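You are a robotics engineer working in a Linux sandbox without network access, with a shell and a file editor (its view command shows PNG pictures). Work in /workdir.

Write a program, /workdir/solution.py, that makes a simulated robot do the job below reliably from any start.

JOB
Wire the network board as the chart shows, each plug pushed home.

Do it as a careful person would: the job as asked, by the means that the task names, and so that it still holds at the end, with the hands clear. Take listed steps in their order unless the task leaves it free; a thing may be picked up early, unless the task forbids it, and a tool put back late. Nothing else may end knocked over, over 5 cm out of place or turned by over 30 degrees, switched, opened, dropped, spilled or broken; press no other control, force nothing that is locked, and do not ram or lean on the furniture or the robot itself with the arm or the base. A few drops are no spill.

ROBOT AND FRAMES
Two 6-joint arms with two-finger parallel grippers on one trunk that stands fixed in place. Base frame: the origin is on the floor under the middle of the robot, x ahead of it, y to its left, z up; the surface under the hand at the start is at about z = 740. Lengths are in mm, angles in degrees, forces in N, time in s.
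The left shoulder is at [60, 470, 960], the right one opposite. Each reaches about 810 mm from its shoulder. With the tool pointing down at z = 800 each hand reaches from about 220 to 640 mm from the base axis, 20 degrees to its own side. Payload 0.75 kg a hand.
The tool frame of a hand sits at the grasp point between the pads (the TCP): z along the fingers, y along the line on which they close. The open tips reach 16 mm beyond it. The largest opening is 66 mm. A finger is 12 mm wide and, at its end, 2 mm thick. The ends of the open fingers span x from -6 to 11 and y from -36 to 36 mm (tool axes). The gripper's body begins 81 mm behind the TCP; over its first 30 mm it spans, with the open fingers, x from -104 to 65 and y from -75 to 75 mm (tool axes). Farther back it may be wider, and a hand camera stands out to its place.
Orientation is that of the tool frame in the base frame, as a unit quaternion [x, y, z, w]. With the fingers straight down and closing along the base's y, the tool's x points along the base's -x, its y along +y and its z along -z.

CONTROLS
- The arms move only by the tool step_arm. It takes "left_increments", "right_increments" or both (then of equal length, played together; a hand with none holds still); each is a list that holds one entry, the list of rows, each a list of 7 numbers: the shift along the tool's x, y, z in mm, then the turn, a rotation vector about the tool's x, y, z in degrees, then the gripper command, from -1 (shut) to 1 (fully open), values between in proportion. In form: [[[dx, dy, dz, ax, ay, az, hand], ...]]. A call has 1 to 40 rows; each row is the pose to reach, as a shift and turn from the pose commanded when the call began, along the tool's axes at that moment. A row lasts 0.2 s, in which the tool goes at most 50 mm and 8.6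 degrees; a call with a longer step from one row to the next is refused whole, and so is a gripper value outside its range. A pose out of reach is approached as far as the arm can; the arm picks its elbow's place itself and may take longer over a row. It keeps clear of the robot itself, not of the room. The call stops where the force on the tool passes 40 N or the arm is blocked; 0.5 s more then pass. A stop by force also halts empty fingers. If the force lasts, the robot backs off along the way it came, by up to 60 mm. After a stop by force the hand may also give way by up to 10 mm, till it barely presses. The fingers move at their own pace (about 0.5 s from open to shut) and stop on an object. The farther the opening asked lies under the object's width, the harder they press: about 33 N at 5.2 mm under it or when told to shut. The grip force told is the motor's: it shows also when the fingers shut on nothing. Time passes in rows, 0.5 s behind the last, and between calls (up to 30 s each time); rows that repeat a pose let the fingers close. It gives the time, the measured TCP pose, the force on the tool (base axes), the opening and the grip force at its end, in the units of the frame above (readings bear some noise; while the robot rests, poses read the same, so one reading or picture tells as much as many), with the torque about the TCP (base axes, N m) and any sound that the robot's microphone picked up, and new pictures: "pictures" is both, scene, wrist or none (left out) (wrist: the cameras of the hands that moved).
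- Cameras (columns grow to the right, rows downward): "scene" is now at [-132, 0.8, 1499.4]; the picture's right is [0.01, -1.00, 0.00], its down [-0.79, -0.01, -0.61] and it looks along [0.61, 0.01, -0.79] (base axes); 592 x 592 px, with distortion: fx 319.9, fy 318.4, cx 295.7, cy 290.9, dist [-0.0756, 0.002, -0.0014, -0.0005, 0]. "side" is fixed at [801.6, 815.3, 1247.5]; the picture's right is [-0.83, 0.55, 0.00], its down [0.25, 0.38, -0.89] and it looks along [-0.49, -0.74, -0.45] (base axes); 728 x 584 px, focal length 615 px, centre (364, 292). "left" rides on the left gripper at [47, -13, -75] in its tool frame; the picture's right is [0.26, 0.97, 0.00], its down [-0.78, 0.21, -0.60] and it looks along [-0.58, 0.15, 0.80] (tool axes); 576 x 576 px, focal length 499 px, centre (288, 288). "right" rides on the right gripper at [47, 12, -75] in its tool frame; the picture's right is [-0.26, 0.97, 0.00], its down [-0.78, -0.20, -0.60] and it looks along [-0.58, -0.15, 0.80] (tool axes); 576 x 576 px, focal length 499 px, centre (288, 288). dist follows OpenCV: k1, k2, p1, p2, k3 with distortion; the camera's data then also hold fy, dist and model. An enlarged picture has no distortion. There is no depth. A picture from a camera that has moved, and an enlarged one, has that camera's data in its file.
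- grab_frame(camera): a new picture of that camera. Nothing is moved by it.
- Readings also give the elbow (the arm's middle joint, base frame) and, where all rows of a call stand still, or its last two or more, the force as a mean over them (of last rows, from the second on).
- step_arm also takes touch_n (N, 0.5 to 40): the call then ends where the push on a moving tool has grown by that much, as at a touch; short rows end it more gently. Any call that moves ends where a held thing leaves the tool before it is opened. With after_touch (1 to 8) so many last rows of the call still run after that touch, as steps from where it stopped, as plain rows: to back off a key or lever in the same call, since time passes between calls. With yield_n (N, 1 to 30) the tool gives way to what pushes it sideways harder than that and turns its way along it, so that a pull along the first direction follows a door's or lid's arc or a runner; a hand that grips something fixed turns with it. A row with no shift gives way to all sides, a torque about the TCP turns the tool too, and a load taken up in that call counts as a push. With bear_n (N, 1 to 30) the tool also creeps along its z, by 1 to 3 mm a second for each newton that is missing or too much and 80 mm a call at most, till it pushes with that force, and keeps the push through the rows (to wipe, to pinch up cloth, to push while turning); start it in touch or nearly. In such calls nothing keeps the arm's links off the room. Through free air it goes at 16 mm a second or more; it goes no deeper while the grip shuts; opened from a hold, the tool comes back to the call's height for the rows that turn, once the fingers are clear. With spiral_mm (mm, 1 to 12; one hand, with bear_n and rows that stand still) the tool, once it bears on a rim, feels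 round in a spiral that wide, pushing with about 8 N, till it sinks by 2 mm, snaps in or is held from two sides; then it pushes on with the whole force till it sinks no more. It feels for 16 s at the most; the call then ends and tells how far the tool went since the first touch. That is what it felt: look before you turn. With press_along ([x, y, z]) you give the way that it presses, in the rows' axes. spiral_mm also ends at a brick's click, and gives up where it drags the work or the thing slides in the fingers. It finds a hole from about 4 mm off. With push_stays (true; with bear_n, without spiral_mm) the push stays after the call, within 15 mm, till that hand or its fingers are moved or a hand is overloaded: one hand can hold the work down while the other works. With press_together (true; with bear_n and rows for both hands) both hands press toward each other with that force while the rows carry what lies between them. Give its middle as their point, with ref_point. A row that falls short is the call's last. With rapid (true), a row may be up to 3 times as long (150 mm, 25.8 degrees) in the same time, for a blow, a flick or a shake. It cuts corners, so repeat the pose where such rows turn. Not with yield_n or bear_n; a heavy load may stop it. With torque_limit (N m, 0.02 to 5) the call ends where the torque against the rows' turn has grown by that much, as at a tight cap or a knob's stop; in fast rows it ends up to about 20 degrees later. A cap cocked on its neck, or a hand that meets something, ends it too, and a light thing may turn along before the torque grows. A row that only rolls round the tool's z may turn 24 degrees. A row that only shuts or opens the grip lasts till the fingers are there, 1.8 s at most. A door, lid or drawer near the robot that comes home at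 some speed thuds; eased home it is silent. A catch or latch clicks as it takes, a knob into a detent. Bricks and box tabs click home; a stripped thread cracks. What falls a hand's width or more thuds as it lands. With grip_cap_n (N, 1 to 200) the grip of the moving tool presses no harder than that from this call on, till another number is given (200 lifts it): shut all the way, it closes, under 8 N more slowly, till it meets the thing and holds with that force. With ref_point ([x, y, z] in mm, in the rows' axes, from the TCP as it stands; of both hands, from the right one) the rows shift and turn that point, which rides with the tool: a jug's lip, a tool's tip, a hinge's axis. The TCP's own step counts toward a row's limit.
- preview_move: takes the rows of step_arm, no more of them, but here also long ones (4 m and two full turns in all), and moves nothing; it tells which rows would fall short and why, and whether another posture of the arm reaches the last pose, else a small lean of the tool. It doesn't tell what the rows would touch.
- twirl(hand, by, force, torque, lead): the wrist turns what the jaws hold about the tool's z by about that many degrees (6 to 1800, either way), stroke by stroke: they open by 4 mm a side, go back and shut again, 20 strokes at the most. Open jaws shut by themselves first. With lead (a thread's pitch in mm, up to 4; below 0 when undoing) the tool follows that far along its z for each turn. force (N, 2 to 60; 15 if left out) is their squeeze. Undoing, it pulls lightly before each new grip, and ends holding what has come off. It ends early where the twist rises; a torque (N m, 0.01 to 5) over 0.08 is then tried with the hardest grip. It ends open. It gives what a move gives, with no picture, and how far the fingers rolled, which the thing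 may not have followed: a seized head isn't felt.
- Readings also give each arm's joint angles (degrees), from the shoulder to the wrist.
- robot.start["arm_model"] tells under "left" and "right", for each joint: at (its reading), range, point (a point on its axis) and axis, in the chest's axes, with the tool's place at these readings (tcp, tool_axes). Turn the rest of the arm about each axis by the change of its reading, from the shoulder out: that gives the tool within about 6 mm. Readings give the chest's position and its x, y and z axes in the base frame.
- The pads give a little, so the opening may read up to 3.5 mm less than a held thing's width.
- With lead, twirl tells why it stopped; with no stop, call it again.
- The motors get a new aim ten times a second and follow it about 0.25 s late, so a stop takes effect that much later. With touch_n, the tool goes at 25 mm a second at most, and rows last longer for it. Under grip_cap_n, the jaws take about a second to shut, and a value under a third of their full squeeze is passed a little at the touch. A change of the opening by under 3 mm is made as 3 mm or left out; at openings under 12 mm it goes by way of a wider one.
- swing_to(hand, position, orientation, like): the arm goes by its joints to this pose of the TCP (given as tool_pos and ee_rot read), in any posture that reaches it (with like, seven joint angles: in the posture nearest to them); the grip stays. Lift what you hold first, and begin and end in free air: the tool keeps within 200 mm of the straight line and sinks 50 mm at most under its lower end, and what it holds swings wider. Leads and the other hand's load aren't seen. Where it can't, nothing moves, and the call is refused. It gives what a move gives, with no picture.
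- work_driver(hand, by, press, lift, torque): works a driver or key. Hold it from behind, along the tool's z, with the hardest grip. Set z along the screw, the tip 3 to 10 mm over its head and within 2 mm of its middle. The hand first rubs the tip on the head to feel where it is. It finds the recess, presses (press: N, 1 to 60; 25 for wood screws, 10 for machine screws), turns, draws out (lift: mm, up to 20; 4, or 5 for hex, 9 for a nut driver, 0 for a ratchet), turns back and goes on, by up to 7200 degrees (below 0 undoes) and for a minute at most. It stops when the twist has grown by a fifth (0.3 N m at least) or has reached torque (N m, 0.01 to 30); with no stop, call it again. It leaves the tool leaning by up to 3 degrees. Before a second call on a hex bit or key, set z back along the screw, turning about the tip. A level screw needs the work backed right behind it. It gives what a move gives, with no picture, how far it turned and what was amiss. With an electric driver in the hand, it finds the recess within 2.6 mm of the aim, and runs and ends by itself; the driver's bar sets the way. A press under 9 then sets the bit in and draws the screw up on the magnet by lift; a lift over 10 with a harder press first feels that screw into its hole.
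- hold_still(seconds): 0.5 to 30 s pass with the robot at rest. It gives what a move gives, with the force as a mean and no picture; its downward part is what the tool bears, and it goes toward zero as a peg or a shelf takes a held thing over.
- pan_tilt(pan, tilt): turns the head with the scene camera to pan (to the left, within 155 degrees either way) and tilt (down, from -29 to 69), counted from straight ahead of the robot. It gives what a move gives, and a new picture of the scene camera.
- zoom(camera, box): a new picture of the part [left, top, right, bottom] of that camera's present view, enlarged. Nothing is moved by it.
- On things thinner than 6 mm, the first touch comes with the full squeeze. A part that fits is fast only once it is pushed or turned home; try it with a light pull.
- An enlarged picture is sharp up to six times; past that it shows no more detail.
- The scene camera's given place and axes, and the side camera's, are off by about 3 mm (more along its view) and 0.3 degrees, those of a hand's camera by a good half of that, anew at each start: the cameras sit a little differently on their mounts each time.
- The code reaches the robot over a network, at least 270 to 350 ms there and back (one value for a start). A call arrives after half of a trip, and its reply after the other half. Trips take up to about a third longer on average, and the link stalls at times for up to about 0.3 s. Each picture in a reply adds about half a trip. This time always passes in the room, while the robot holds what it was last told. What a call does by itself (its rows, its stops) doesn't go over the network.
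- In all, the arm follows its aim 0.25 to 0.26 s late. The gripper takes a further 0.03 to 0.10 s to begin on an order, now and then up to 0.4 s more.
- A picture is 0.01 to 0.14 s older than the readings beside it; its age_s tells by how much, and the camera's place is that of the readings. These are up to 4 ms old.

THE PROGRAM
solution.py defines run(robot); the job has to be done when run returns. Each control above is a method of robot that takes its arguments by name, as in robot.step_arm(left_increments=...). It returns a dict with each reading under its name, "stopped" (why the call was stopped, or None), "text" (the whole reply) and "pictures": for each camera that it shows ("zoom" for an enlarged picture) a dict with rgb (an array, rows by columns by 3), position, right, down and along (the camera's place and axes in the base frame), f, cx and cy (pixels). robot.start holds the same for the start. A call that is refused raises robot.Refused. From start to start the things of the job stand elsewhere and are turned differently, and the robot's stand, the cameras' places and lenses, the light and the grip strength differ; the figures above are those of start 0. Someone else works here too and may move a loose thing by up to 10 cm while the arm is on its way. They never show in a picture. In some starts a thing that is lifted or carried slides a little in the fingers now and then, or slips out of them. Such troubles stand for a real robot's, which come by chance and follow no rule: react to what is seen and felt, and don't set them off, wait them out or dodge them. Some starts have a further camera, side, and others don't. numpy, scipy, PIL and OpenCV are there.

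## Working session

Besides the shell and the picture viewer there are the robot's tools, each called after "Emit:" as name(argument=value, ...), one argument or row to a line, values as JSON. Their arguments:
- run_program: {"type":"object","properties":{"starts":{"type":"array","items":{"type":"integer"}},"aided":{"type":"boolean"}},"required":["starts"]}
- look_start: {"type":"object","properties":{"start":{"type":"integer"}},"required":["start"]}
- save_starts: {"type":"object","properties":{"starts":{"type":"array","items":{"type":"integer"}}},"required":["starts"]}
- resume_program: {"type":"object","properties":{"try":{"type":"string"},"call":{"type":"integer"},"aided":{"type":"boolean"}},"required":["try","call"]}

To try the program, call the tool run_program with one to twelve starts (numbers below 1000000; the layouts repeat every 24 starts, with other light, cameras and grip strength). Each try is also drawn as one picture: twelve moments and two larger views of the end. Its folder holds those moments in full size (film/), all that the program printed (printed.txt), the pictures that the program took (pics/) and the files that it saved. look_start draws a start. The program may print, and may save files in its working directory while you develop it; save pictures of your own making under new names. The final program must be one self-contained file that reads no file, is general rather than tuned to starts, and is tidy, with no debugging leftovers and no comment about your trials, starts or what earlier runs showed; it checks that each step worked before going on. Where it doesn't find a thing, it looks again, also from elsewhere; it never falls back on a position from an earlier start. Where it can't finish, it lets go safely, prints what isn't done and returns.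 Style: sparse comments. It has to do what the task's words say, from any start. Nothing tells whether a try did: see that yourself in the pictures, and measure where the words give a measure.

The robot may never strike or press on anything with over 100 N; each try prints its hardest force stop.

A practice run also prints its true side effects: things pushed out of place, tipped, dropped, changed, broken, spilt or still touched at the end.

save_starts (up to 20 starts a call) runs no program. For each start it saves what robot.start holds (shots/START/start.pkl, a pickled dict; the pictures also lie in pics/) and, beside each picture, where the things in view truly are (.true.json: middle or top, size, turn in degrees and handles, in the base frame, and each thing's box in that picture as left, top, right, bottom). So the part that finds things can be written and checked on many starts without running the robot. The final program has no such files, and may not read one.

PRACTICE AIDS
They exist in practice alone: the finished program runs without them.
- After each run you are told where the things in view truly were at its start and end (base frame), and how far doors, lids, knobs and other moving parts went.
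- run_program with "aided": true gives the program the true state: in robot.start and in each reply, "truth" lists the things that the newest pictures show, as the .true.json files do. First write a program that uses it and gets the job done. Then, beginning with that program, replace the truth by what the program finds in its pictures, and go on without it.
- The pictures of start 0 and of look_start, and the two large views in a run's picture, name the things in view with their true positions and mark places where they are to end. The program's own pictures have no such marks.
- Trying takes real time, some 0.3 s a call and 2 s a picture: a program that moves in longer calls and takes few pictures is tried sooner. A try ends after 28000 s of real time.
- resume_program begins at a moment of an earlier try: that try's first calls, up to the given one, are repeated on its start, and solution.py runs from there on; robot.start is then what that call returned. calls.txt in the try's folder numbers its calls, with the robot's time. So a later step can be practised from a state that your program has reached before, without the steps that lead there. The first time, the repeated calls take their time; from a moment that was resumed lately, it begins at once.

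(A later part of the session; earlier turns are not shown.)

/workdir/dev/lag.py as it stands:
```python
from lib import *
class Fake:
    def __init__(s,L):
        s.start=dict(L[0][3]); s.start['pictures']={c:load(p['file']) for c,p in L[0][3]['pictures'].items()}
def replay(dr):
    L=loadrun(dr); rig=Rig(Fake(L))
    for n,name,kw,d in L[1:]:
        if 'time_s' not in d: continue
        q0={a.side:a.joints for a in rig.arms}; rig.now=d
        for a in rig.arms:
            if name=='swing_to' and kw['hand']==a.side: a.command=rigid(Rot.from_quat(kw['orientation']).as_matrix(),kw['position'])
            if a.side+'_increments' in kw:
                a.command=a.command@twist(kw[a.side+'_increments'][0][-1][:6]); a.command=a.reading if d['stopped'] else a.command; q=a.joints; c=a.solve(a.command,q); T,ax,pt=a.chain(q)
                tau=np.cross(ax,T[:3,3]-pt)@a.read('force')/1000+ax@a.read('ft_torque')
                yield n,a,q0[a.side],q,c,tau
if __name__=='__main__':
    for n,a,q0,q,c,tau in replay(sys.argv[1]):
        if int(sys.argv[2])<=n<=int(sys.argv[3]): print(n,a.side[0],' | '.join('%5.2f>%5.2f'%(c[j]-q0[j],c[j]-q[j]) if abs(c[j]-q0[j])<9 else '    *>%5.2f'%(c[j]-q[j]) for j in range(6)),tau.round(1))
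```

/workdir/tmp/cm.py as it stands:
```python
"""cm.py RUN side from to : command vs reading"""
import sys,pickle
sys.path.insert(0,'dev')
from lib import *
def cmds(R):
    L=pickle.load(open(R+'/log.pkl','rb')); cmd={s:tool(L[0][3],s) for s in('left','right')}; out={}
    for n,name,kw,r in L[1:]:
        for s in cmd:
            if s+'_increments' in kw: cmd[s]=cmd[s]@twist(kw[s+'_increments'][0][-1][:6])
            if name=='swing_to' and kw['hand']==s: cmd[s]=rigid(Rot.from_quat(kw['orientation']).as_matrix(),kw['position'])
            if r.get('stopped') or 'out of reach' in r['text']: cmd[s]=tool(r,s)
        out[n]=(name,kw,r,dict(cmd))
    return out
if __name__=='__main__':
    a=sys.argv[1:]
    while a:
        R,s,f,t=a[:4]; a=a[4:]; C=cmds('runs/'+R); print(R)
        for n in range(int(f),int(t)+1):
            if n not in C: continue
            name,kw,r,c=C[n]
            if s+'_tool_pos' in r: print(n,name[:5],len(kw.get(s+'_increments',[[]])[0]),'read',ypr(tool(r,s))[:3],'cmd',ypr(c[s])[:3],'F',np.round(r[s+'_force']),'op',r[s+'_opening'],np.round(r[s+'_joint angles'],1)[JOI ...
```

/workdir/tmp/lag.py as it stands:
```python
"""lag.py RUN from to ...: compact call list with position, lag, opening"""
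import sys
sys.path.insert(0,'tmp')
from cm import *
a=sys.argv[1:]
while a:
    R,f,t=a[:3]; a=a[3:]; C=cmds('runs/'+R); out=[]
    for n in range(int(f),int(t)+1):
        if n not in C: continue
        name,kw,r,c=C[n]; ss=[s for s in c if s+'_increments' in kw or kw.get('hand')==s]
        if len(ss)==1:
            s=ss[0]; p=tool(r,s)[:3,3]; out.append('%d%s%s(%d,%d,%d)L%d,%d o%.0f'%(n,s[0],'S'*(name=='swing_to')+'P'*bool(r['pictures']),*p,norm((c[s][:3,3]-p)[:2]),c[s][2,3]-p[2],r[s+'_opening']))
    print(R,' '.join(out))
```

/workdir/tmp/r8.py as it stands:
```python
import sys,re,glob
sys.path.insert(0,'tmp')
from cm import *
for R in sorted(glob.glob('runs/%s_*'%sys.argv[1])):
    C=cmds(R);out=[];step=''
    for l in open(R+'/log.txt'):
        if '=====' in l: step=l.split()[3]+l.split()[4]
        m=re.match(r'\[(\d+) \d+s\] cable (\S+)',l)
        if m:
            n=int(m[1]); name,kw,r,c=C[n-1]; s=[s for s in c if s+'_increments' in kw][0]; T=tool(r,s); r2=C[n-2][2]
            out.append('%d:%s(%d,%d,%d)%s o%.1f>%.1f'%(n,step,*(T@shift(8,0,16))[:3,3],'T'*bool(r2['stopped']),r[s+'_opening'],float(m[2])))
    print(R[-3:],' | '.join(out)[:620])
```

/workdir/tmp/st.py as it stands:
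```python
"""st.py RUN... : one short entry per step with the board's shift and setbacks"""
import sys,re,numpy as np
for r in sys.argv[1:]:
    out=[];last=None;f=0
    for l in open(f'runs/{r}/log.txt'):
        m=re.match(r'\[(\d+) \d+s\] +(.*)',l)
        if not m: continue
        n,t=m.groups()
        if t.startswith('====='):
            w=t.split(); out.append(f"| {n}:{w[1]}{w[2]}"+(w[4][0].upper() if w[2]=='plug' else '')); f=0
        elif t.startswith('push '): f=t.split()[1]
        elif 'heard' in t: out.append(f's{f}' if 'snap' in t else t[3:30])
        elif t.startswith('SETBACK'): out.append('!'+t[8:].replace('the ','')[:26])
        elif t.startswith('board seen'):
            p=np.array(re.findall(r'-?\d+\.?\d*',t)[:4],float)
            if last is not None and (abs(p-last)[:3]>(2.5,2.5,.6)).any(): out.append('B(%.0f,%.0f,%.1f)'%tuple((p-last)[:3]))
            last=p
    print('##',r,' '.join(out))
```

Emit:
run_program(
  starts=[122,123,126,127,128,129,131,139,140,141,142,143],
)

```text
start 122: the program ran to its end; ended at 2035 s after 728 calls; force stops 0; side effects: none; picture: runs/025_start122/film.png
truly, at the start (base frame, mm): network board middle [578.0, 65.0, 815.0], turned -91.0 degrees; blue network lead middle [437.0, 257.0, 751.0]; network plug middle [413.0, 387.0, 747.0], turned 33.0 degrees; network plug middle [452.0, 389.0, 747.0], turned 28.0 degrees; yellow network lead middle [361.0, 227.0, 746.0]; network plug middle [334.0, 357.0, 747.0], turned 33.0 degrees; network plug middle [374.0, 360.0, 747.0], turned 22.0 degrees; green network lead middle [326.0, 174.0, 751.0]; network plug middle [253.0, 286.0, 748.0], turned 107.0 degrees; network plug middle [290.0, 301.0, 747.0], turned 37.0 degrees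; black power lead middle [334.0, -280.0, 743.0]; power plug middle [323.0, -150.0, 745.0], turned -1.0 degrees; power plug middle [363.0, -151.0, 745.0], turned -1.0 degrees; black power lead middle [230.0, -295.0, 742.0]; power plug middle [233.0, -164.0, 745.0], turned -8.0 degrees; power plug middle [273.0, -170.0, 745.0], turned -8.0 degrees
truly, at the end (base frame, mm): network board middle [578.0, 65.0, 815.0], turned -91.0 degrees; blue network lead middle [416.0, 255.0, 745.0]; network plug middle [418.0, 380.0, 750.0], turned -9.0 degrees; network plug middle [446.0, 389.0, 750.0], turned -2.0 degrees; yellow network lead middle [351.0, 7.0, 751.0]; network plug middle [299.0, 124.0, 748.0], turned -151.0 degrees; network plug middle [316.0, 131.0, 749.0], turned -129.0 degrees; green network lead middle [424.0, -46.0, 764.0]; network plug middle [493.0, -223.0, 774.0], turned -91.0 degrees; network plug middle [500.0, 119.0, 774.0], turned 91.0 degrees; black power lead middle [379.0, 88.0, 752.0]; power plug middle [500.0, 202.0, 774.0], turned -88.0 degrees; power plug middle [496.0, 6.0, 774.0], turned -86.0 degrees; black power lead middle [367.0, -92.0, 753.0]; power plug middle [495.0, -36.0, 774.0], turned -89.0 degrees; power plug middle [493.0, -150.0, 774.0], turned -90.0 degrees
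trying again: the fingers missed the cable
trying again: the fingers missed the cable
trying again: the lead has caught on something
trying again: the plug does not lie as it was seen
trying again: the fingers missed the cable
trying again: the fingers missed the cable
trying again: the fingers missed the cable
trying again: stopped in row 5 (left hand): the held thing left the tool; the commanded pose is now the measured one
trying again: the fingers missed the cable
trying again: the fingers missed the cable
not done: the yellow lead from router LAN 1 to drive LAN
not done: the blue lead from modem LAN to router WAN
8 of 12 plugs are home

start 123: the program ran to its end; ended at 2374 s after 927 calls; force stops 4, the hardest at 50 N; side effects: none; picture: runs/025_start123/film.png
truly, at the start (base frame, mm): network board middle [576.0, 63.0, 815.0], turned -87.0 degrees; blue network lead middle [429.0, 270.0, 751.0]; network plug middle [417.0, 402.0, 747.0], turned 28.0 degrees; network plug middle [457.0, 401.0, 747.0], turned 23.0 degrees; yellow network lead middle [311.0, 151.0, 746.0]; network plug middle [326.0, 283.0, 747.0], turned -42.0 degrees; network plug middle [364.0, 274.0, 747.0], turned 4.0 degrees; green network lead middle [261.0, 199.0, 749.0]; network plug middle [243.0, 330.0, 748.0], turned 31.0 degrees; network plug middle [283.0, 331.0, 747.0], turned 24.0 degrees; black power lead middle [345.0, -278.0, 744.0]; power plug middle [325.0, -148.0, 745.0], turned 1.0 degrees; power plug middle [364.0, -148.0, 745.0], turned 1.0 degrees; black power lead middle [318.0, -334.0, 743.0]; power plug middle [250.0, -223.0, 745.0], turned 25.0 degrees; power plug middle [287.0, -206.0, 745.0], turned 25.0 degrees
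truly, at the end (base frame, mm): network board middle [542.0, 47.0, 815.0], turned -82.0 degrees; blue network lead middle [313.0, 216.0, 760.0]; network plug middle [437.0, 211.0, 774.0], turned -82.0 degrees; network plug middle [427.0, 283.0, 774.0], turned -81.0 degrees; yellow network lead middle [364.0, -4.0, 762.0]; network plug middle [488.0, -134.0, 774.0], turned -81.0 degrees; network plug middle [450.0, 129.0, 774.0], turned 101.0 degrees; green network lead middle [384.0, -90.0, 758.0]; network plug middle [505.0, -249.0, 774.0], turned 96.0 degrees; network plug middle [455.0, 88.0, 774.0], turned 101.0 degrees; black power lead middle [344.0, 37.0, 752.0]; power plug middle [442.0, 170.0, 774.0], turned -79.0 degrees; power plug middle [470.0, -24.0, 774.0], turned -11.0 degrees; black power lead middle [413.0, -101.0, 757.0]; power plug middle [476.0, -65.0, 774.0], turned -83.0 degrees; power plug middle [492.0, -178.0, 774.0], turned 93.0 degrees
trying again: the lead has caught on something
trying again: the fingers missed the cable
trying again: the lead has caught on something
trying again: stopped in row 4 (left hand): the force on the tool passed its limit at 49 N (the readings are from after the stop); the commanded pose is now the measured one
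trying again: stopped in row 4 (left hand): the force on the tool passed its limit at 50 N (the readings are from after the stop); the commanded pose is now the measured one
trying again: stopped in row 7 (left hand): the force on the tool passed its limit at 42 N (the readings are from after the stop); the commanded pose is now the measured one
trying again: stopped in row 5 (left hand): the force on the tool passed its limit at 47 N (the readings are from after the stop); the commanded pose is now the measured one
trying again: the lead has caught on something
trying again: the lead has caught on something
12 of 12 plugs are home

start 126: the program ran to its end; ended at 2350 s after 902 calls; force stops 0; side effects: none; picture: runs/025_start126/film.png
truly, at the start (base frame, mm): network board middle [560.0, -21.0, 815.0], turned -89.0 degrees; blue network lead middle [455.0, 275.0, 744.0]; network plug middle [418.0, 402.0, 747.0], turned 43.0 degrees; network plug middle [457.0, 409.0, 747.0], turned 46.0 degrees; yellow network lead middle [311.0, 142.0, 752.0]; network plug middle [328.0, 272.0, 748.0], turned -11.0 degrees; network plug middle [367.0, 264.0, 747.0], turned 9.0 degrees; green network lead middle [328.0, 266.0, 745.0]; network plug middle [265.0, 384.0, 747.0], turned 11.0 degrees; network plug middle [303.0, 398.0, 747.0], turned 45.0 degrees; black power lead middle [337.0, -278.0, 743.0]; power plug middle [323.0, -148.0, 745.0], turned 0.0 degrees; power plug middle [363.0, -148.0, 745.0], turned 0.0 degrees; black power lead middle [242.0, -284.0, 743.0]; power plug middle [250.0, -154.0, 745.0], turned -10.0 degrees; power plug middle [289.0, -161.0, 745.0], turned -10.0 degrees
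truly, at the end (base frame, mm): network board middle [545.0, -12.0, 815.0], turned -91.0 degrees; blue network lead middle [454.0, 275.0, 744.0]; network plug middle [419.0, 402.0, 748.0], turned 95.0 degrees; network plug middle [458.0, 409.0, 747.0], turned 27.0 degrees; yellow network lead middle [426.0, -56.0, 774.0]; network plug middle [468.0, 84.0, 774.0], turned -90.0 degrees; network plug middle [451.0, -158.0, 752.0], turned 53.0 degrees; green network lead middle [416.0, -122.0, 779.0]; network plug middle [460.0, -299.0, 774.0], turned 87.0 degrees; network plug middle [467.0, 42.0, 774.0], turned 91.0 degrees; black power lead middle [346.0, 14.0, 754.0]; power plug middle [466.0, 125.0, 774.0], turned -88.0 degrees; power plug middle [463.0, -70.0, 774.0], turned -89.0 degrees; black power lead middle [334.0, -173.0, 750.0]; power plug middle [461.0, -112.0, 773.0], turned -89.0 degrees; power plug middle [460.0, -226.0, 773.0], turned -86.0 degrees
trying again: there is no room for the hand at the plug
trying again: there is no room for the hand at the plug
trying again: the lead has caught on something
trying again: the fingers missed the cable
trying again: the lead has caught on something
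trying again: the fingers missed the cable
trying again: the lead has caught on something
trying again: the fingers missed the cable
trying again: the plug does not lie as it was seen
trying again: the fingers do not hold the plug's body
not done: the yellow lead from router LAN 1 to drive LAN
not done: the blue lead from modem LAN to router WAN
9 of 12 plugs are home

start 127: the program ran to its end; ended at 2364 s after 929 calls; force stops 0; side effects: none; picture: runs/025_start127/film.png
truly, at the start (base frame, mm): network board middle [580.0, -76.0, 815.0], turned -89.0 degrees; blue network lead middle [400.0, 241.0, 745.0]; network plug middle [404.0, 374.0, 747.0], turned -15.0 degrees; network plug middle [443.0, 367.0, 747.0], turned 9.0 degrees; yellow network lead middle [393.0, 120.0, 750.0]; network plug middle [331.0, 237.0, 748.0], turned 50.0 degrees; network plug middle [367.0, 251.0, 748.0], turned 21.0 degrees; green network lead middle [232.0, 184.0, 751.0]; network plug middle [252.0, 315.0, 747.0], turned 14.0 degrees; network plug middle [290.0, 304.0, 747.0], turned 7.0 degrees; black power lead middle [337.0, -328.0, 743.0]; power plug middle [323.0, -198.0, 745.0], turned 0.0 degrees; power plug middle [363.0, -198.0, 745.0], turned 0.0 degrees; black power lead middle [270.0, -224.0, 743.0]; power plug middle [233.0, -99.0, 745.0], turned 10.0 degrees; power plug middle [273.0, -92.0, 745.0], turned 10.0 degrees
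truly, at the end (base frame, mm): network board middle [589.0, -75.0, 815.0], turned -88.0 degrees; blue network lead middle [371.0, 128.0, 764.0]; network plug middle [499.0, 171.0, 774.0], turned -87.0 degrees; network plug middle [502.0, 98.0, 774.0], turned 92.0 degrees; yellow network lead middle [414.0, -123.0, 766.0]; network plug middle [517.0, -250.0, 774.0], turned -87.0 degrees; network plug middle [505.0, 16.0, 774.0], turned 95.0 degrees; green network lead middle [440.0, -204.0, 766.0]; network plug middle [521.0, -367.0, 774.0], turned -89.0 degrees; network plug middle [507.0, -26.0, 774.0], turned -85.0 degrees; black power lead middle [385.0, -49.0, 754.0]; power plug middle [502.0, 57.0, 774.0], turned 30.0 degrees; power plug middle [510.0, -138.0, 774.0], turned -85.0 degrees; black power lead middle [413.0, -189.0, 762.0]; power plug middle [512.0, -181.0, 774.0], turned -87.0 degrees; power plug middle [517.0, -294.0, 774.0], turned -85.0 degrees
trying again: the lead has caught on something
12 of 12 plugs are home

start 128: the program ran to its end; ended at 2103 s after 840 calls; force stops 0; side effects: none; picture: runs/025_start128/film.png
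truly, at the start (base frame, mm): network board middle [575.0, 40.0, 815.0], turned -94.0 degrees; blue network lead middle [470.0, 261.0, 744.0]; network plug middle [407.0, 378.0, 747.0], turned 57.0 degrees; network plug middle [445.0, 392.0, 747.0], turned 57.0 degrees; yellow network lead middle [344.0, 126.0, 750.0]; network plug middle [334.0, 258.0, 748.0], turned 25.0 degrees; network plug middle [374.0, 255.0, 747.0], turned 21.0 degrees; green network lead middle [270.0, 252.0, 751.0]; network plug middle [247.0, 382.0, 748.0], turned 33.0 degrees; network plug middle [287.0, 384.0, 747.0], turned 26.0 degrees; black power lead middle [330.0, -268.0, 743.0]; power plug middle [322.0, -137.0, 745.0], turned -3.0 degrees; power plug middle [362.0, -139.0, 745.0], turned -3.0 degrees; black power lead middle [246.0, -261.0, 743.0]; power plug middle [242.0, -131.0, 745.0], turned -4.0 degrees; power plug middle [282.0, -134.0, 745.0], turned -4.0 degrees
truly, at the end (base frame, mm): network board middle [575.0, 40.0, 815.0], turned -94.0 degrees; blue network lead middle [388.0, 255.0, 762.0]; network plug middle [515.0, 295.0, 774.0], turned -94.0 degrees; network plug middle [510.0, 222.0, 774.0], turned 86.0 degrees; yellow network lead middle [385.0, 20.0, 762.0]; network plug middle [483.0, -125.0, 774.0], turned 85.0 degrees; network plug middle [504.0, 140.0, 774.0], turned 88.0 degrees; green network lead middle [396.0, -72.0, 763.0]; network plug middle [474.0, -242.0, 774.0], turned 83.0 degrees; network plug middle [500.0, 98.0, 774.0], turned 88.0 degrees; black power lead middle [376.0, 80.0, 754.0]; power plug middle [504.0, 181.0, 774.0], turned -91.0 degrees; power plug middle [490.0, -14.0, 774.0], turned -90.0 degrees; black power lead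 middle [355.0, -106.0, 752.0]; power plug middle [486.0, -56.0, 774.0], turned -92.0 degrees; power plug middle [478.0, -170.0, 774.0], turned -92.0 degrees
trying again: the other hand missed the plug's nose
trying again: a pose was out of reach
12 of 12 plugs are home

start 129: the program ran to its end; ended at 2347 s after 928 calls; force stops 0; side effects: none; picture: runs/025_start129/film.png
truly, at the start (base frame, mm): network board middle [578.0, 52.0, 815.0], turned -86.0 degrees; blue network lead middle [412.0, 252.0, 751.0]; network plug middle [403.0, 384.0, 747.0], turned 26.0 degrees; network plug middle [443.0, 382.0, 747.0], turned 22.0 degrees; yellow network lead middle [355.0, 244.0, 745.0]; network plug middle [331.0, 375.0, 747.0], turned -26.0 degrees; network plug middle [371.0, 377.0, 747.0], turned 23.0 degrees; green network lead middle [294.0, 272.0, 749.0]; network plug middle [245.0, 395.0, 748.0], turned 44.0 degrees; network plug middle [284.0, 405.0, 747.0], turned 36.0 degrees; black power lead middle [338.0, -278.0, 744.0]; power plug middle [324.0, -148.0, 745.0], turned 0.0 degrees; power plug middle [364.0, -148.0, 745.0], turned 0.0 degrees; black power lead middle [268.0, -256.0, 743.0]; power plug middle [237.0, -129.0, 745.0], turned 8.0 degrees; power plug middle [277.0, -124.0, 745.0], turned 8.0 degrees
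truly, at the end (base frame, mm): network board middle [559.0, 37.0, 815.0], turned -81.0 degrees; blue network lead middle [326.0, 217.0, 771.0]; network plug middle [454.0, 199.0, 774.0], turned -81.0 degrees; network plug middle [442.0, 271.0, 774.0], turned -81.0 degrees; yellow network lead middle [414.0, 2.0, 765.0]; network plug middle [507.0, -146.0, 774.0], turned 101.0 degrees; network plug middle [466.0, 119.0, 774.0], turned 97.0 degrees; green network lead middle [460.0, -129.0, 769.0]; network plug middle [525.0, -262.0, 774.0], turned 100.0 degrees; network plug middle [473.0, 76.0, 774.0], turned 101.0 degrees; black power lead middle [413.0, 12.0, 760.0]; power plug middle [458.0, 159.0, 774.0], turned -82.0 degrees; power plug middle [489.0, -35.0, 773.0], turned -70.0 degrees; black power lead middle [378.0, -148.0, 751.0]; power plug middle [495.0, -77.0, 773.0], turned -76.0 degrees; power plug middle [512.0, -189.0, 773.0], turned -75.0 degrees
trying again: the lead has caught on something
trying again: the fingers missed the cable
trying again: the lead has caught on something
12 of 12 plugs are home

start 131: the program ran to its end; ended at 1767 s after 644 calls; force stops 0; side effects: none; picture: runs/025_start131/film.png
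truly, at the start (base frame, mm): network board middle [575.0, -58.0, 815.0], turned -89.0 degrees; blue network lead middle [418.0, 209.0, 744.0]; network plug middle [452.0, 337.0, 747.0], turned -47.0 degrees; network plug middle [489.0, 322.0, 747.0], turned -3.0 degrees; yellow network lead middle [376.0, 213.0, 750.0]; network plug middle [349.0, 342.0, 747.0], turned 36.0 degrees; network plug middle [388.0, 345.0, 747.0], turned 10.0 degrees; green network lead middle [257.0, 209.0, 751.0]; network plug middle [246.0, 341.0, 747.0], turned 27.0 degrees; network plug middle [286.0, 339.0, 747.0], turned 20.0 degrees; black power lead middle [339.0, -327.0, 743.0]; power plug middle [324.0, -196.0, 745.0], turned 0.0 degrees; power plug middle [364.0, -196.0, 745.0], turned 0.0 degrees; black power lead middle [334.0, -344.0, 744.0]; power plug middle [251.0, -244.0, 745.0], turned 33.0 degrees; power plug middle [285.0, -222.0, 745.0], turned 33.0 degrees
truly, at the end (base frame, mm): network board middle [575.0, -58.0, 815.0], turned -89.0 degrees; blue network lead middle [418.0, 209.0, 744.0]; network plug middle [452.0, 337.0, 747.0], turned -113.0 degrees; network plug middle [489.0, 322.0, 747.0], turned -2.0 degrees; yellow network lead middle [376.0, 213.0, 747.0]; network plug middle [349.0, 342.0, 748.0], turned 94.0 degrees; network plug middle [388.0, 345.0, 747.0], turned 13.0 degrees; green network lead middle [283.0, -51.0, 731.0]; network plug middle [183.0, -58.0, 560.0], turned -47.0 degrees; network plug middle [493.0, -6.0, 774.0], turned -89.0 degrees; black power lead middle [417.0, -76.0, 759.0]; power plug middle [491.0, 76.0, 774.0], turned -87.0 degrees; power plug middle [495.0, -119.0, 774.0], turned -86.0 degrees; black power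 lead middle [431.0, -279.0, 753.0]; power plug middle [498.0, -275.0, 774.0], turned -89.0 degrees; power plug middle [496.0, -162.0, 774.0], turned -86.0 degrees
trying again: the plug has slipped too far in the fingers
trying again: the lead has caught on something
trying again: the lead has caught on something
trying again: the fingers missed the cable
trying again: the fingers missed the cable
trying again: the fingers missed the cable
trying again: the fingers missed the cable
trying again: the fingers missed the cable
trying again: the fingers missed the cable
trying again: the fingers missed the cable
not done: the green lead from router LAN 2 to hub LAN
not done: the yellow lead from router LAN 1 to drive LAN
not done: the blue lead from modem LAN to router WAN
7 of 12 plugs are home

start 139: the program ran to its end; ended at 2118 s after 836 calls; force stops 0; side effects: none; picture: runs/025_start139/film.png
truly, at the start (base frame, mm): network board middle [579.0, -26.0, 815.0], turned -96.0 degrees; blue network lead middle [408.0, 243.0, 751.0]; network plug middle [406.0, 375.0, 747.0], turned 23.0 degrees; network plug middle [446.0, 371.0, 747.0], turned 18.0 degrees; yellow network lead middle [342.0, 207.0, 752.0]; network plug middle [330.0, 338.0, 747.0], turned 29.0 degrees; network plug middle [370.0, 338.0, 747.0], turned 22.0 degrees; green network lead middle [275.0, 216.0, 751.0]; network plug middle [240.0, 343.0, 748.0], turned 38.0 degrees; network plug middle [279.0, 349.0, 747.0], turned 31.0 degrees; black power lead middle [340.0, -278.0, 744.0]; power plug middle [323.0, -148.0, 745.0], turned 0.0 degrees; power plug middle [363.0, -148.0, 745.0], turned 0.0 degrees; black power lead middle [249.0, -290.0, 743.0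]; power plug middle [250.0, -160.0, 745.0], turned -7.0 degrees; power plug middle [290.0, -165.0, 745.0], turned -6.0 degrees
truly, at the end (base frame, mm): network board middle [579.0, -26.0, 815.0], turned -96.0 degrees; blue network lead middle [394.0, 212.0, 767.0]; network plug middle [525.0, 231.0, 774.0], turned -96.0 degrees; network plug middle [518.0, 158.0, 774.0], turned 84.0 degrees; yellow network lead middle [381.0, -48.0, 758.0]; network plug middle [482.0, -188.0, 774.0], turned 82.0 degrees; network plug middle [508.0, 76.0, 774.0], turned 87.0 degrees; green network lead middle [395.0, -134.0, 763.0]; network plug middle [471.0, -305.0, 774.0], turned 83.0 degrees; network plug middle [505.0, 34.0, 774.0], turned 87.0 degrees; black power lead middle [380.0, 27.0, 754.0]; power plug middle [511.0, 117.0, 774.0], turned -93.0 degrees; power plug middle [492.0, -77.0, 774.0], turned -94.0 degrees; black power lead middle [355.0, -167.0, 752.0]; power plug middle [488.0, -119.0, 774.0], turned -94.0 degrees; power plug middle [476.0, -233.0, 774.0], turned -92.0 degrees
the push was cut short: stopped in row 3 (right hand): the held thing left the tool; the commanded pose is now the measured one
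12 of 12 plugs are home

start 140: the program ran to its end; ended at 1996 s after 756 calls; force stops 0; side effects: none; picture: runs/025_start140/film.png
truly, at the start (base frame, mm): network board middle [575.0, 44.0, 815.0], turned -87.0 degrees; blue network lead middle [411.0, 264.0, 751.0]; network plug middle [406.0, 396.0, 747.0], turned 24.0 degrees; network plug middle [446.0, 393.0, 747.0], turned 19.0 degrees; yellow network lead middle [343.0, 263.0, 751.0]; network plug middle [332.0, 396.0, 747.0], turned 28.0 degrees; network plug middle [371.0, 393.0, 747.0], turned 15.0 degrees; green network lead middle [317.0, 188.0, 752.0]; network plug middle [246.0, 299.0, 747.0], turned 56.0 degrees; network plug middle [281.0, 317.0, 747.0], turned 41.0 degrees; black power lead middle [332.0, -258.0, 743.0]; power plug middle [324.0, -127.0, 745.0], turned -2.0 degrees; power plug middle [364.0, -129.0, 745.0], turned -2.0 degrees; black power lead middle [236.0, -177.0, 743.0]; power plug middle [251.0, -47.0, 745.0], turned -13.0 degrees; power plug middle [290.0, -56.0, 745.0], turned -12.0 degrees
truly, at the end (base frame, mm): network board middle [568.0, 67.0, 815.0], turned -88.0 degrees; blue network lead middle [411.0, 264.0, 749.0]; network plug middle [407.0, 397.0, 748.0], turned 24.0 degrees; network plug middle [446.0, 393.0, 748.0], turned -5.0 degrees; yellow network lead middle [380.0, 28.0, 760.0]; network plug middle [494.0, -107.0, 774.0], turned 92.0 degrees; network plug middle [486.0, 159.0, 774.0], turned 94.0 degrees; green network lead middle [278.0, 144.0, 727.0]; network plug middle [486.0, 117.0, 774.0], turned -88.0 degrees; black power lead middle [364.0, 95.0, 755.0]; power plug middle [483.0, 200.0, 774.0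], turned -84.0 degrees; power plug middle [489.0, 5.0, 774.0], turned -86.0 degrees; black power lead middle [364.0, -101.0, 754.0]; black power lead middle [379.0, 198.0, 756.0]; power plug middle [477.0, 357.0, 774.0], turned -85.0 degrees; power plug middle [487.0, 47.0, 774.0], turned 88.0 degrees
trying again: the fingers missed the cable
trying again: the fingers missed the cable
trying again: the fingers missed the cable
trying again: the lead has caught on something
trying again: the lead has caught on something
trying again: the fingers missed the cable
trying again: the fingers missed the cable
trying again: the fingers missed the cable
trying again: the fingers missed the cable
trying again: the fingers missed the cable
not done: the green lead from router LAN 2 to hub LAN
not done: the blue lead from modem LAN to router WAN
9 of 12 plugs are home

start 141: the program ran to its end; ended at 2143 s after 829 calls; force stops 0; side effects: none; picture: runs/025_start141/film.png
truly, at the start (base frame, mm): network board middle [551.0, -83.0, 815.0], turned -91.0 degrees; blue network lead middle [427.0, 202.0, 751.0]; network plug middle [397.0, 331.0, 747.0], turned 36.0 degrees; network plug middle [437.0, 335.0, 747.0], turned 30.0 degrees; yellow network lead middle [279.0, 154.0, 750.0]; network plug middle [279.0, 286.0, 748.0], turned 22.0 degrees; network plug middle [318.0, 282.0, 747.0], turned 16.0 degrees; green network lead middle [227.0, 133.0, 750.0]; network plug middle [189.0, 260.0, 748.0], turned 39.0 degrees; network plug middle [229.0, 267.0, 747.0], turned 33.0 degrees; black power lead middle [287.0, -328.0, 743.0]; power plug middle [274.0, -198.0, 745.0], turned 1.0 degrees; power plug middle [314.0, -198.0, 745.0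], turned 0.0 degrees; black power lead middle [231.0, -256.0, 743.0]; power plug middle [185.0, -133.0, 745.0], turned 15.0 degrees; power plug middle [224.0, -123.0, 745.0], turned 15.0 degrees
truly, at the end (base frame, mm): network board middle [551.0, -83.0, 815.0], turned -91.0 degrees; blue network lead middle [347.0, 135.0, 767.0]; network plug middle [477.0, 169.0, 774.0], turned -91.0 degrees; network plug middle [476.0, 97.0, 774.0], turned 88.0 degrees; yellow network lead middle [366.0, -114.0, 769.0]; network plug middle [468.0, -252.0, 774.0], turned -92.0 degrees; network plug middle [473.0, 14.0, 774.0], turned -89.0 degrees; green network lead middle [377.0, -204.0, 759.0]; network plug middle [465.0, -369.0, 774.0], turned 88.0 degrees; network plug middle [472.0, -28.0, 774.0], turned 91.0 degrees; black power lead middle [408.0, -111.0, 764.0]; power plug middle [473.0, 55.0, 774.0], turned -82.0 degrees; power plug middle [468.0, -141.0, 774.0], turned -86.0 degrees; black power lead middle [423.0, -258.0, 756.0]; power plug middle [467.0, -182.0, 774.0], turned -91.0 degrees; power plug middle [465.0, -297.0, 774.0], turned -88.0 degrees
trying again: a pose was out of reach
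12 of 12 plugs are home

start 142: the program ran to its end; ended at 2287 s after 908 calls; force stops 0; side effects: none; picture: runs/025_start142/film.png
truly, at the start (base frame, mm): network board middle [631.0, 67.0, 815.0], turned -92.0 degrees; blue network lead middle [462.0, 277.0, 744.0]; network plug middle [478.0, 409.0, 747.0], turned 10.0 degrees; network plug middle [517.0, 398.0, 747.0], turned 5.0 degrees; yellow network lead middle [379.0, 281.0, 749.0]; network plug middle [389.0, 414.0, 747.0], turned -19.0 degrees; network plug middle [428.0, 405.0, 747.0], turned 9.0 degrees; green network lead middle [371.0, 245.0, 756.0]; network plug middle [305.0, 359.0, 747.0], turned 50.0 degrees; network plug middle [342.0, 375.0, 748.0], turned 78.0 degrees; black power lead middle [387.0, -278.0, 743.0]; power plug middle [373.0, -148.0, 745.0], turned 0.0 degrees; power plug middle [413.0, -148.0, 745.0], turned 0.0 degrees; black power lead middle [358.0, -137.0, 743.0]; power plug middle [304.0, -18.0, 745.0], turned 19.0 degrees; power plug middle [342.0, -5.0, 745.0], turned 19.0 degrees
truly, at the end (base frame, mm): network board middle [637.0, 67.0, 815.0], turned -91.0 degrees; blue network lead middle [433.0, 281.0, 754.0]; network plug middle [562.0, 318.0, 774.0], turned -91.0 degrees; network plug middle [561.0, 245.0, 774.0], turned 89.0 degrees; yellow network lead middle [494.0, 12.0, 766.0]; network plug middle [554.0, -104.0, 774.0], turned -89.0 degrees; network plug middle [559.0, 163.0, 774.0], turned 91.0 degrees; green network lead middle [498.0, -64.0, 766.0]; network plug middle [552.0, -220.0, 774.0], turned 88.0 degrees; network plug middle [558.0, 122.0, 774.0], turned -91.0 degrees; black power lead middle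 [437.0, 93.0, 755.0]; power plug middle [558.0, 204.0, 774.0], turned -85.0 degrees; power plug middle [554.0, 8.0, 773.0], turned -45.0 degrees; black power lead middle [492.0, -62.0, 753.0]; power plug middle [552.0, -148.0, 774.0], turned -89.0 degrees; power plug middle [554.0, -33.0, 774.0], turned -94.0 degrees
trying again: the lead has caught on something
12 of 12 plugs are home

start 143: the program ran to its end; ended at 1950 s after 760 calls; force stops 0; side effects: none; picture: runs/025_start143/film.png
truly, at the start (base frame, mm): network board middle [583.0, -32.0, 815.0], turned -89.0 degrees; blue network lead middle [405.0, 259.0, 751.0]; network plug middle [431.0, 388.0, 747.0], turned 11.0 degrees; network plug middle [469.0, 376.0, 747.0], turned 6.0 degrees; yellow network lead middle [338.0, 273.0, 751.0]; network plug middle [342.0, 405.0, 747.0], turned 20.0 degrees; network plug middle [382.0, 399.0, 747.0], turned 14.0 degrees; green network lead middle [232.0, 240.0, 751.0]; network plug middle [252.0, 371.0, 748.0], turned 14.0 degrees; network plug middle [291.0, 360.0, 747.0], turned 7.0 degrees; black power lead middle [339.0, -278.0, 743.0]; power plug middle [324.0, -148.0, 745.0], turned 0.0 degrees; power plug middle [364.0, -148.0, 745.0], turned 0.0 degrees; black power lead middle [335.0, -319.0, 744.0]; power plug middle [253.0, -218.0, 745.0], turned 34.0 degrees; power plug middle [286.0, -196.0, 745.0], turned 34.0 degrees
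truly, at the end (base frame, mm): network board middle [583.0, -32.0, 815.0], turned -89.0 degrees; blue network lead middle [370.0, 174.0, 764.0]; network plug middle [500.0, 217.0, 774.0], turned -89.0 degrees; network plug middle [501.0, 144.0, 774.0], turned -89.0 degrees; yellow network lead middle [458.0, -116.0, 779.0]; network plug middle [507.0, -206.0, 774.0], turned 92.0 degrees; network plug middle [502.0, 61.0, 774.0], turned 93.0 degrees; green network lead middle [448.0, -176.0, 767.0]; network plug middle [509.0, -322.0, 774.0], turned 90.0 degrees; network plug middle [503.0, 19.0, 774.0], turned 93.0 degrees; black power lead middle [428.0, -50.0, 756.0]; power plug middle [500.0, 103.0, 774.0], turned -86.0 degrees; power plug middle [504.0, -93.0, 774.0], turned -84.0 degrees; black power lead middle [430.0, -250.0, 751.0]; power plug middle [506.0, -249.0, 773.0], turned -86.0 degrees; power plug middle [503.0, -136.0, 774.0], turned -82.0 degrees
12 of 12 plugs are home
```

```bash
cd /workdir; python tmp/st.py 025_start{122,123,126,127,128,129,131,139,140,141,142,143} | sed -E 's/^(## [^ ]+) .*:8plug[RL][^|]*\|/\1 ../' | cut -c1-900
```

```text
## 025_start122 .. 328:5plugL s12 | 406:5look | 419:11drag !fingers missed cable | 431:5look | 443:11drag !fingers missed cable | 455:5look | 468:11drag | 490:11pull !lead has caught on somethi | 508:5look | 521:5look | 533:11tow !plug does not lie as it wa | 542:5look | 555:11drag !fingers missed cable | 568:11drag !fingers missed cable | 580:11drag !fingers missed cable | 592:11pull !stopped in row 5 (left han | 612:11drag !fingers missed cable | 625:11drag | 652:11plugR s12 | 717:4pull !fingers missed cable
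## 025_start123 .. 336:5plugL s12 | 407:11tow | 435:11plugR s14 | 479:4plugL s12 | 555:9pull !lead has caught on somethi | 583:9drag !fingers missed cable | 595:9plugR !lead has caught on somethi B(-21,-15,3.0) | 620:9drag | 644:9plugR s12 | 707:2plugL s14 | 790:1plugL !stopped in row 4 (left han | 800:1plugL !stopped in row 4 (left han | 810:1pull !stopped in row 7 (left han | 821:1tow !stopped in row 5 (left han | 831:1drag !lead has caught on somethi | 844:1drag !lead has caught on somethi heard: pop B(-12,-5,2.3) | 866:1drag | 888:1plugL s14
## 025_start126 .. 335:5plugL s14 | 411:5look | 424:11drag | 450:5look | 463:11plugR !there is no room for hand  | 471:5look | 483:11plugR !there is no room for hand  | 492:11drag | 518:11tow | 541:11pull | 573:11pull | 604:11plugR s12 | 674:4tow !lead has caught on somethi | 712:4drag !fingers missed cable | 724:4tow !lead has caught on somethi | 753:4drag !fingers missed cable | 765:4pull !lead has caught on somethi | 797:4drag !fingers missed cable B(-13,13,-1.4) | 809:4plugL !plug does not lie as it wa | 822:4plugL s16 | 891:9plugR !fingers do not hold plug's
## 025_start127 .. 310:5tow | 340:5plugR s12 | 405:11plugR s12 | 477:4plugL s12 | 555:9tow | 580:9plugR B(15,-1,3.1) | 674:9pull !lead has caught on somethi B(-1,0,-2.6) | 704:9drag | 725:9plugR s12 B(1,-0,0.7) | 793:2plugL s12 B(-1,1,-0.7) | 861:1plugL s12
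## 025_start128 .. 329:5plugL s12 | 398:11tow | 427:11plugR s12 | 469:4plugL !other hand missed plug's n !a pose was out of reach | 545:4plugL s12 | 616:9tow | 645:9plugR s12 | 687:2plugL s14 | 766:1plugL s14
## 025_start129 .. 320:5plugL s12 | 394:5look | 407:11tow | 440:11plugR s16 | 527:4plugL !lead has caught on somethi B(-19,-21,4.3) | 557:4drag | 578:4plugL s12 | 643:9plugR s12 | 710:2pull !fingers missed cable | 726:2plugL s12 | 803:1drag | 826:1plugL !lead has caught on somethi | 845:1drag | 865:1plugL s12
## 025_start131 .. 330:5plugL !plug has slipped too far i | 394:5plugR s14 | 460:5look | 473:11drag !lead has caught on somethi | 504:5look | 517:11drag !lead has caught on somethi | 547:5look | 560:11drag !fingers missed cable | 572:11drag !fingers missed cable | 586:11drag !fingers missed cable | 598:11drag !fingers missed cable | 610:11drag !fingers missed cable | 623:11drag !fingers missed cable | 636:11drag !fingers missed cable
## 025_start139 .. 350:4plugL s8 | 424:9tow | 451:9plugR s14 | 497:5plugL s12 | 567:11tow | 592:11tow | 617:11plugR s14 | 686:2plugL s12 | 765:1plugL s12
## 025_start140 .. 330:4plugL s12 | 406:9tow | 436:9plugR s14 | 479:5plugL s20 | 561:5look | 574:11drag !fingers missed cable | 586:5look | 599:11drag !fingers missed cable | 611:5look | 624:11drag !fingers missed cable | 636:11drag !lead has caught on somethi B(-4,12,-0.8) | 667:11drag !lead has caught on somethi B(-4,12,-0.8) | 697:11drag !fingers missed cable | 709:11drag !fingers missed cable | 722:11drag !fingers missed cable | 735:11drag !fingers missed cable | 748:11drag !fingers missed cable
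## 025_start141 .. 345:5look | 358:5plugL s12 | 428:5look | 441:11tow | 470:11plugR s14 | 543:4plugL s8 | 613:9tow | 639:9plugR s12 | 683:2plugL s12 | 758:1plugL s14
## 025_start142 .. 399:5plugL s14 | 481:11tow | 509:11plugR B(6,-1,1.3) | 584:11push s8 | 609:4pull | 647:4plugL s14 | 689:9plugR s8 | 758:2plugL s12 | 837:1plugL s12
## 025_start143 .. 318:5plugL s12 | 387:11tow | 417:11plugR s14 | 486:4plugL s12 | 542:9tow | 572:4look | 585:9plugR s14 | 636:2plugL s12 | 717:1plugL s14
```

```bash
cd /workdir && cat tmp/svm.py; python tmp/svm.py .5 025_start122 328 419 025_start126 335 424 025_start140 330 574 025_start131 330 473
```

```text
"""svm.py scale RUN from to [RUN from to ...] : one row per run"""
import sys,glob,cv2,numpy as np
k=float(sys.argv[1]); A=sys.argv[2:]; ims=[]
for r,a,b in zip(A[::3],A[1::3],A[2::3]):
    for f in sorted(glob.glob('runs/%s/sv*.jpg'%r)):
        if int(a)<=int(f[-8:-4])<=int(b):
            im=cv2.resize(cv2.imread(f)[40:410,60:980],None,fx=k,fy=k,interpolation=cv2.INTER_AREA); cv2.putText(im,r[9:]+':'+f[-7:-4],(4,16),0,.55,(0,0,255),2); ims.append(im)
n=min(len(ims),int(1700/ims[0].shape[1])); ims+=[ims[0]*0]*(-len(ims)%n); cv2.imwrite('tmp/m.png',np.vstack([np.hstack(ims[i:i+n]) for i in range(0,len(ims),n)]))
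```

View /workdir/tmp/m.png

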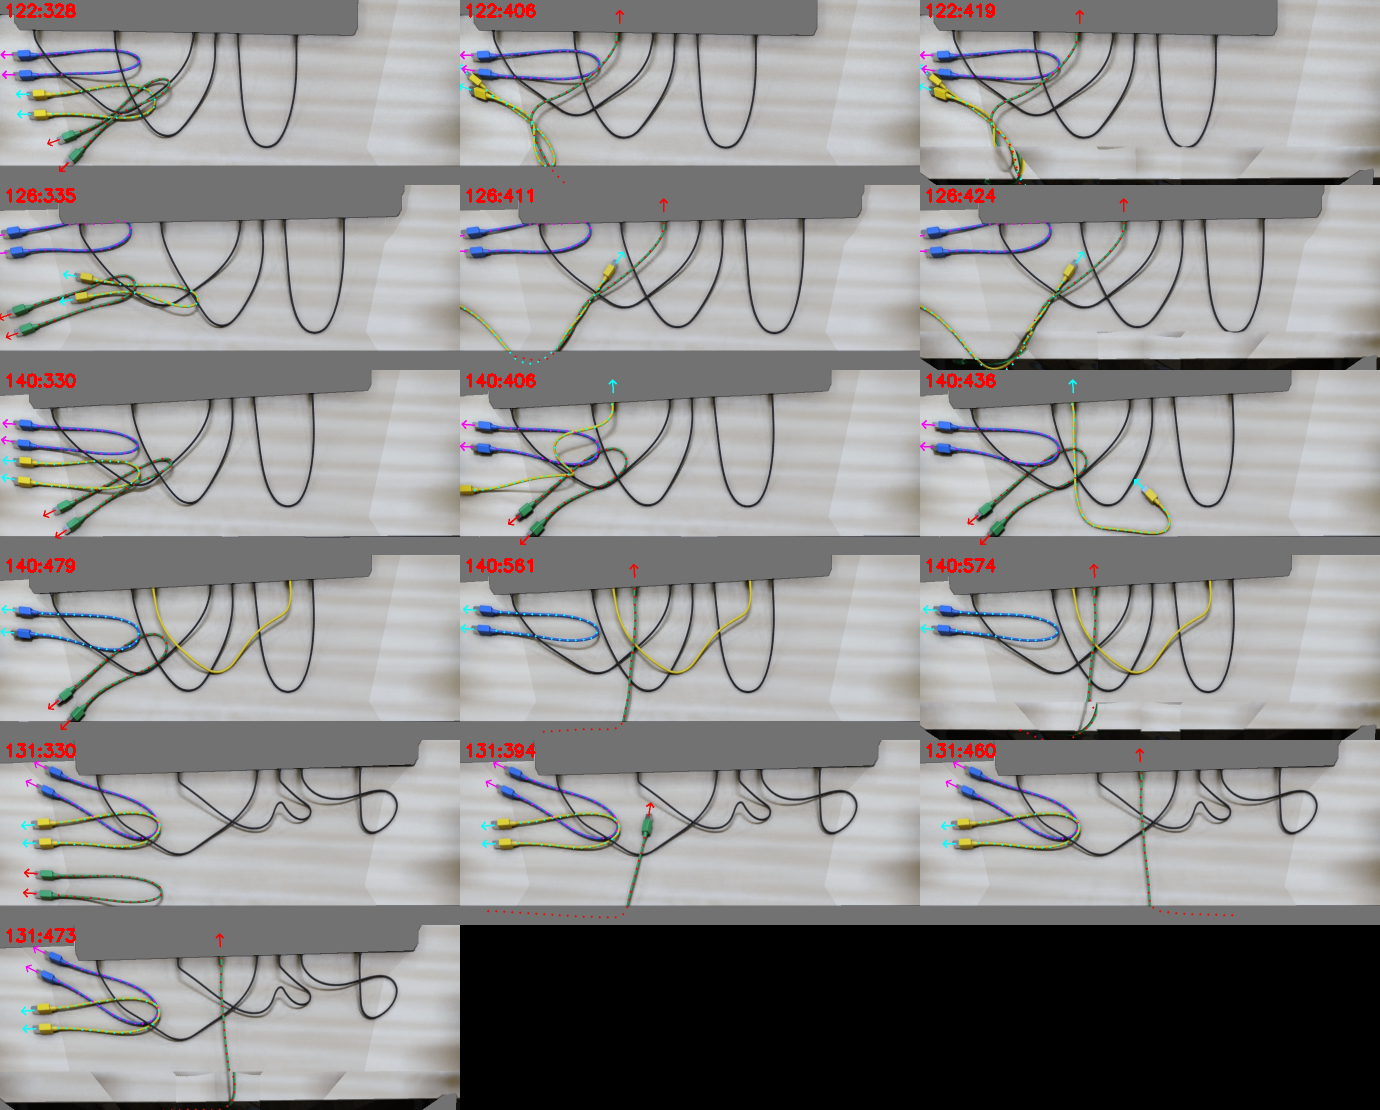

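```bash
cd /workdir; python tmp/r8.py 025 | sed 's/drag//g' | cut -c1-480; python tmp/lag.py 025_start131 477 496 025_start140 640 658; tmp/rg 025_start131 473 500 'draw|snag' 150;  tmp/rg 025_start140 636 665 'draw|snag' 150
```

```text
122 423:11(348,284,745)T o0.0>0.0 | 447:11(348,289,741)T o0.0>0.0 | 473:11(347,310,785) o2.6>2.6 | 560:11(357,220,742)T o0.0>0.0 | 572:11(432,216,748)T o0.0>0.0 | 584:11(434,218,740)T o0.0>0.0 | 617:11(318,225,742)T o0.0>0.0 | 631:11(263,214,780) o1.1>1.1 | 725:4pull(317,99,742) o0.0>0.0
123 566:9pull(377,28,771) o11.8>11.8 | 587:9(381,47,749)T o0.0>0.0 | 625:9(356,26,795) o3.4>3.4 | 849:1(388,320,778) o2.7>2.7 | 871:1(343,278,783) o3.0>3.0
126 430:11(298,205,779) o3.5>3.5 | 498:11(247,28,777) o2.6>2.6 | 551:11pull(283,-33,778) o11.8>11.8 | 584:11pull(347,-244,773) o5.4>5.4 | 716:4(424,-113,741)T o0.0>0.0 | 757:4(458,-40,764)T o0.0>0.0 | 774:4pull(415,-60,774) o13.8>13.8 | 801:4(446,-29,747)T o0.0>0.0
127 683:9pull(456,-192,776) o6.4>6.4 | 709:9(437,-206,782) o2.9>2.9
128 
129 178:3pull(308,-151,775) o4.7>4.7 | 562:4(398,171,778) o2.3>2.3 | 718:2pull(422,340,754) o0.0>0.0 | 808:1(392,351,777) o2.7>2.7 | 850:1(349,136,781) o2.3>2.3
131 479:11(236,-38,780) o1.9>1.9 | 522:11(232,-54,778) o2.9>2.9 | 564:11(223,-65,746)T o0.0>0.0 | 577:11(243,-41,741)T o0.5>0.5 | 590:11(235,-48,741)T o0.0>0.0 | 602:11(234,-57,741)T o0.0>0.0 | 615:11(236,-56,741)T o0.0>0.0 | 628:11(236,-63,745)T o0.5>0.5 | 641:11(237,-69,741)T o0.0>0.0
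139 
140 578:11(229,90,755)T o0.0>0.0 | 603:11(227,92,755)T o0.0>0.0 | 628:11(224,96,757)T o0.0>0.0 | 642:11(242,122,777) o1.2>1.2 | 673:11(238,135,788) o1.8>1.8 | 701:11(234,130,740)T o0.0>0.0 | 714:11(236,138,740)T o0.0>0.0 | 727:11(235,142,740)T o0.0>0.0 | 740:11(234,144,740)T o0.0>0.0 | 753:11(235,147,740)T o0.0>0.0
141 288:8(250,-192,775) o1.1>1.1
142 295:10(455,39,776) o1.8>1.8 | 621:4pull(418,100,778) o5.3>5.3
143 
025_start131 477r(220,-33,766)L1,0 o2 478r(237,-38,798)L6,8 o2 479r(239,-39,801)L6,8 o2 480r(239,-39,828)L3,7 o2 481r(271,-79,831)L2,3 o2 482r(296,-111,834)L3,2 o2 483r(325,-150,835)L2,3 o2 484r(352,-187,838)L0,4 o2 485r(373,-212,840)L6,4 o2 486r(387,-226,843)L17,2 o2 487r(362,-201,841)L1,-2 o2 488r(337,-174,841)L1,-2 o2 489r(309,-144,842)L2,-3 o2 490r(281,-110,843)L2,-3 o2 491r(254,-78,843)L3,-3 o2 492r(228,-42,844)L4,-3 o2 493r(222,-33,794)L5,-7 o2 494r(222,-32,785)L6,-7 o2 495r(221,-34,770)L7,-7 o2 496r(218,-34,769)L5,-6 o28
025_start140 640l(233,121,757)L0,0 o1 641l(237,123,795)L8,8 o1 642l(239,123,798)L8,8 o1 643l(239,127,827)L6,7 o1 644l(260,153,828)L3,3 o1 645l(286,184,830)L2,3 o1 646l(316,219,833)L2,3 o1 647l(345,253,835)L3,3 o1 648l(368,276,836)L12,6 o1 649l(382,282,839)L25,5 o1 650l(347,254,835)L0,0 o1 651l(314,222,831)L4,1 o1 652l(285,191,832)L6,1 o1 653l(258,159,833)L6,0 o1 654l(237,130,833)L8,0 o1 655l(231,124,784)L2,-5 o1 656l(232,124,774)L4,-1 o1 657l(232,122,762)L6,-1 o1 658l(232,122,762)L6,-1 o28
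[473] draw to [397.7 -237.6 750 130.7 0 0 ] 177 288
[486] snag [6.94 -16.4 2.49] [5.8 9.5 -4.5] [390.63 -221.84 842.61]
[636] draw to [401.7 311.2 750 -129.4 0 0 ] 201 264
[649] snag [11.8 22.72 5.72] [1.8 -12.1 -5.4] [384.2 277.64 839.79]
```

```bash
cd /workdir && ls runs/025_start131/film runs/025_start140/film | tr '\n' ' '; ls runs/025_start131/pics | grep png | awk -F_ '$1>=460 && $1<=473' | tr '\n' ' '; ls runs/025_start140/pics | grep png | awk -F_ '$1>=561 && $1<=574' | tr '\n' ' '
```

```text
runs/025_start131/film: 00_0s.png 01_66s.png 02_144s.png 03_300s.png 04_461s.png 05_658s.png 06_861s.png 07_1037s.png 08_1214s.png 09_1444s.png 10_1613s.png 11_1767s.png  runs/025_start140/film: 00_0s.png 01_58s.png 02_180s.png 03_284s.png 04_528s.png 05_767s.png 06_1026s.png 07_1184s.png 08_1517s.png 09_1676s.png 10_1919s.png 11_1996s.png 464_right.png 465_right.png 565_left.png 566_left.png 
```

```bash
cd /workdir && cat mkres.sh build.sh; cat dev/res*.py 2>/dev/null | head -30; sed -n 555,562p runs/025_start131/calls.txt | cut -c1-120; grep -n "^NETWORK\|^POWER" -A3 src/b_models.py | cut -c1-200 | tail -12
```

```text
#!/bin/bash
# mkres.sh RUN CALL : solution.py that resumes the job at that survey
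cd /workdir; python - "$@" <<'P'
import sys,pickle
d=[d for n,t,d in pickle.load(open('runs/%s/notes.pkl'%sys.argv[1],'rb')) if t=='job' and n==int(sys.argv[2])][0]
open('tmp/resdata.py','w').write('\nRES = %r\n'%pickle.dumps(d))
P
./build.sh tmp/resdata.py dev/res.py
#!/bin/bash
# build.sh [extra dev files]: src + extras + recorder
cd /workdir; cat src/*.py "$@" dev/rec.py > solution.py; python -c "import solution"


def main(robot):
    d = [d for n, tag, d in pickle.load(open('/workdir/runs/%s/notes.pkl' % RES[0], 'rb')) if tag == 'job' and n == RES[1]][0] if isinstance(RES, tuple) else pickle.loads(RES)
    r = robot.hold_still(seconds=.5); robot.start = {**robot.start, **r, 'pictures': {s: robot.grab_frame(camera=s)['pictures'][s] for s in ('left', 'right')}}
    job = Job(robot); g = job.rig; g.state, g.cover = d['state'], d['cover']
    for a, m, c, gr in zip(g.arms, d['mounts'], d['cmd'], d['grip']): a.mount, a.command, a.grip = m, c, gr
    job.snapped, job.entered, job.place, job.wire, job.ready = d['snapped'], d.get('entered', set(d['snapped'])), d['place'], d['wire'], set(g.arms)
    job.work(); job.let_go(); print(len(job.snapped & set(job.seated)), 'home')
555 1475.5 s step_arm
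556 1481.3 s step_arm
557 1486.6 s step_arm
558 1489.9 s step_arm
559 1493.2 s step_arm
560 1499.0 s step_arm
561 1511.8 s step_arm
562 1514.5 s step_arm
8:NETWORK_SOCKETS = (1, 2, 4, 5, 9, 11)
9-DARK_SOCKETS = (2, 3, 4, 5, 9, 10)
10-BOXES = (  # left, right, height, depth, and the vents' front, back, left, right
11-    (320, 220, 60.0, 114.2, 51.9, 103.7, 306, 234),
--
138:NETWORK = Shape(oblong(0, 4, 6.1) + oblong(10, 4, 6.1) + oblong(12, 3.2, 5.2), rounded_box(24, 6.5, 7.5, 1.6),
139-                ring(-24, 4.3) + ring(-36, 2.8))
140:POWER = Shape(ring(0, 2.75) + ring(7.7, 2.75) + ring(9.5, 1.65), ring(0, 5.45) + ring(-23.4, 5.45),
141-              ring(-23.4, 4.45) + ring(-35.8, 2.4))
```

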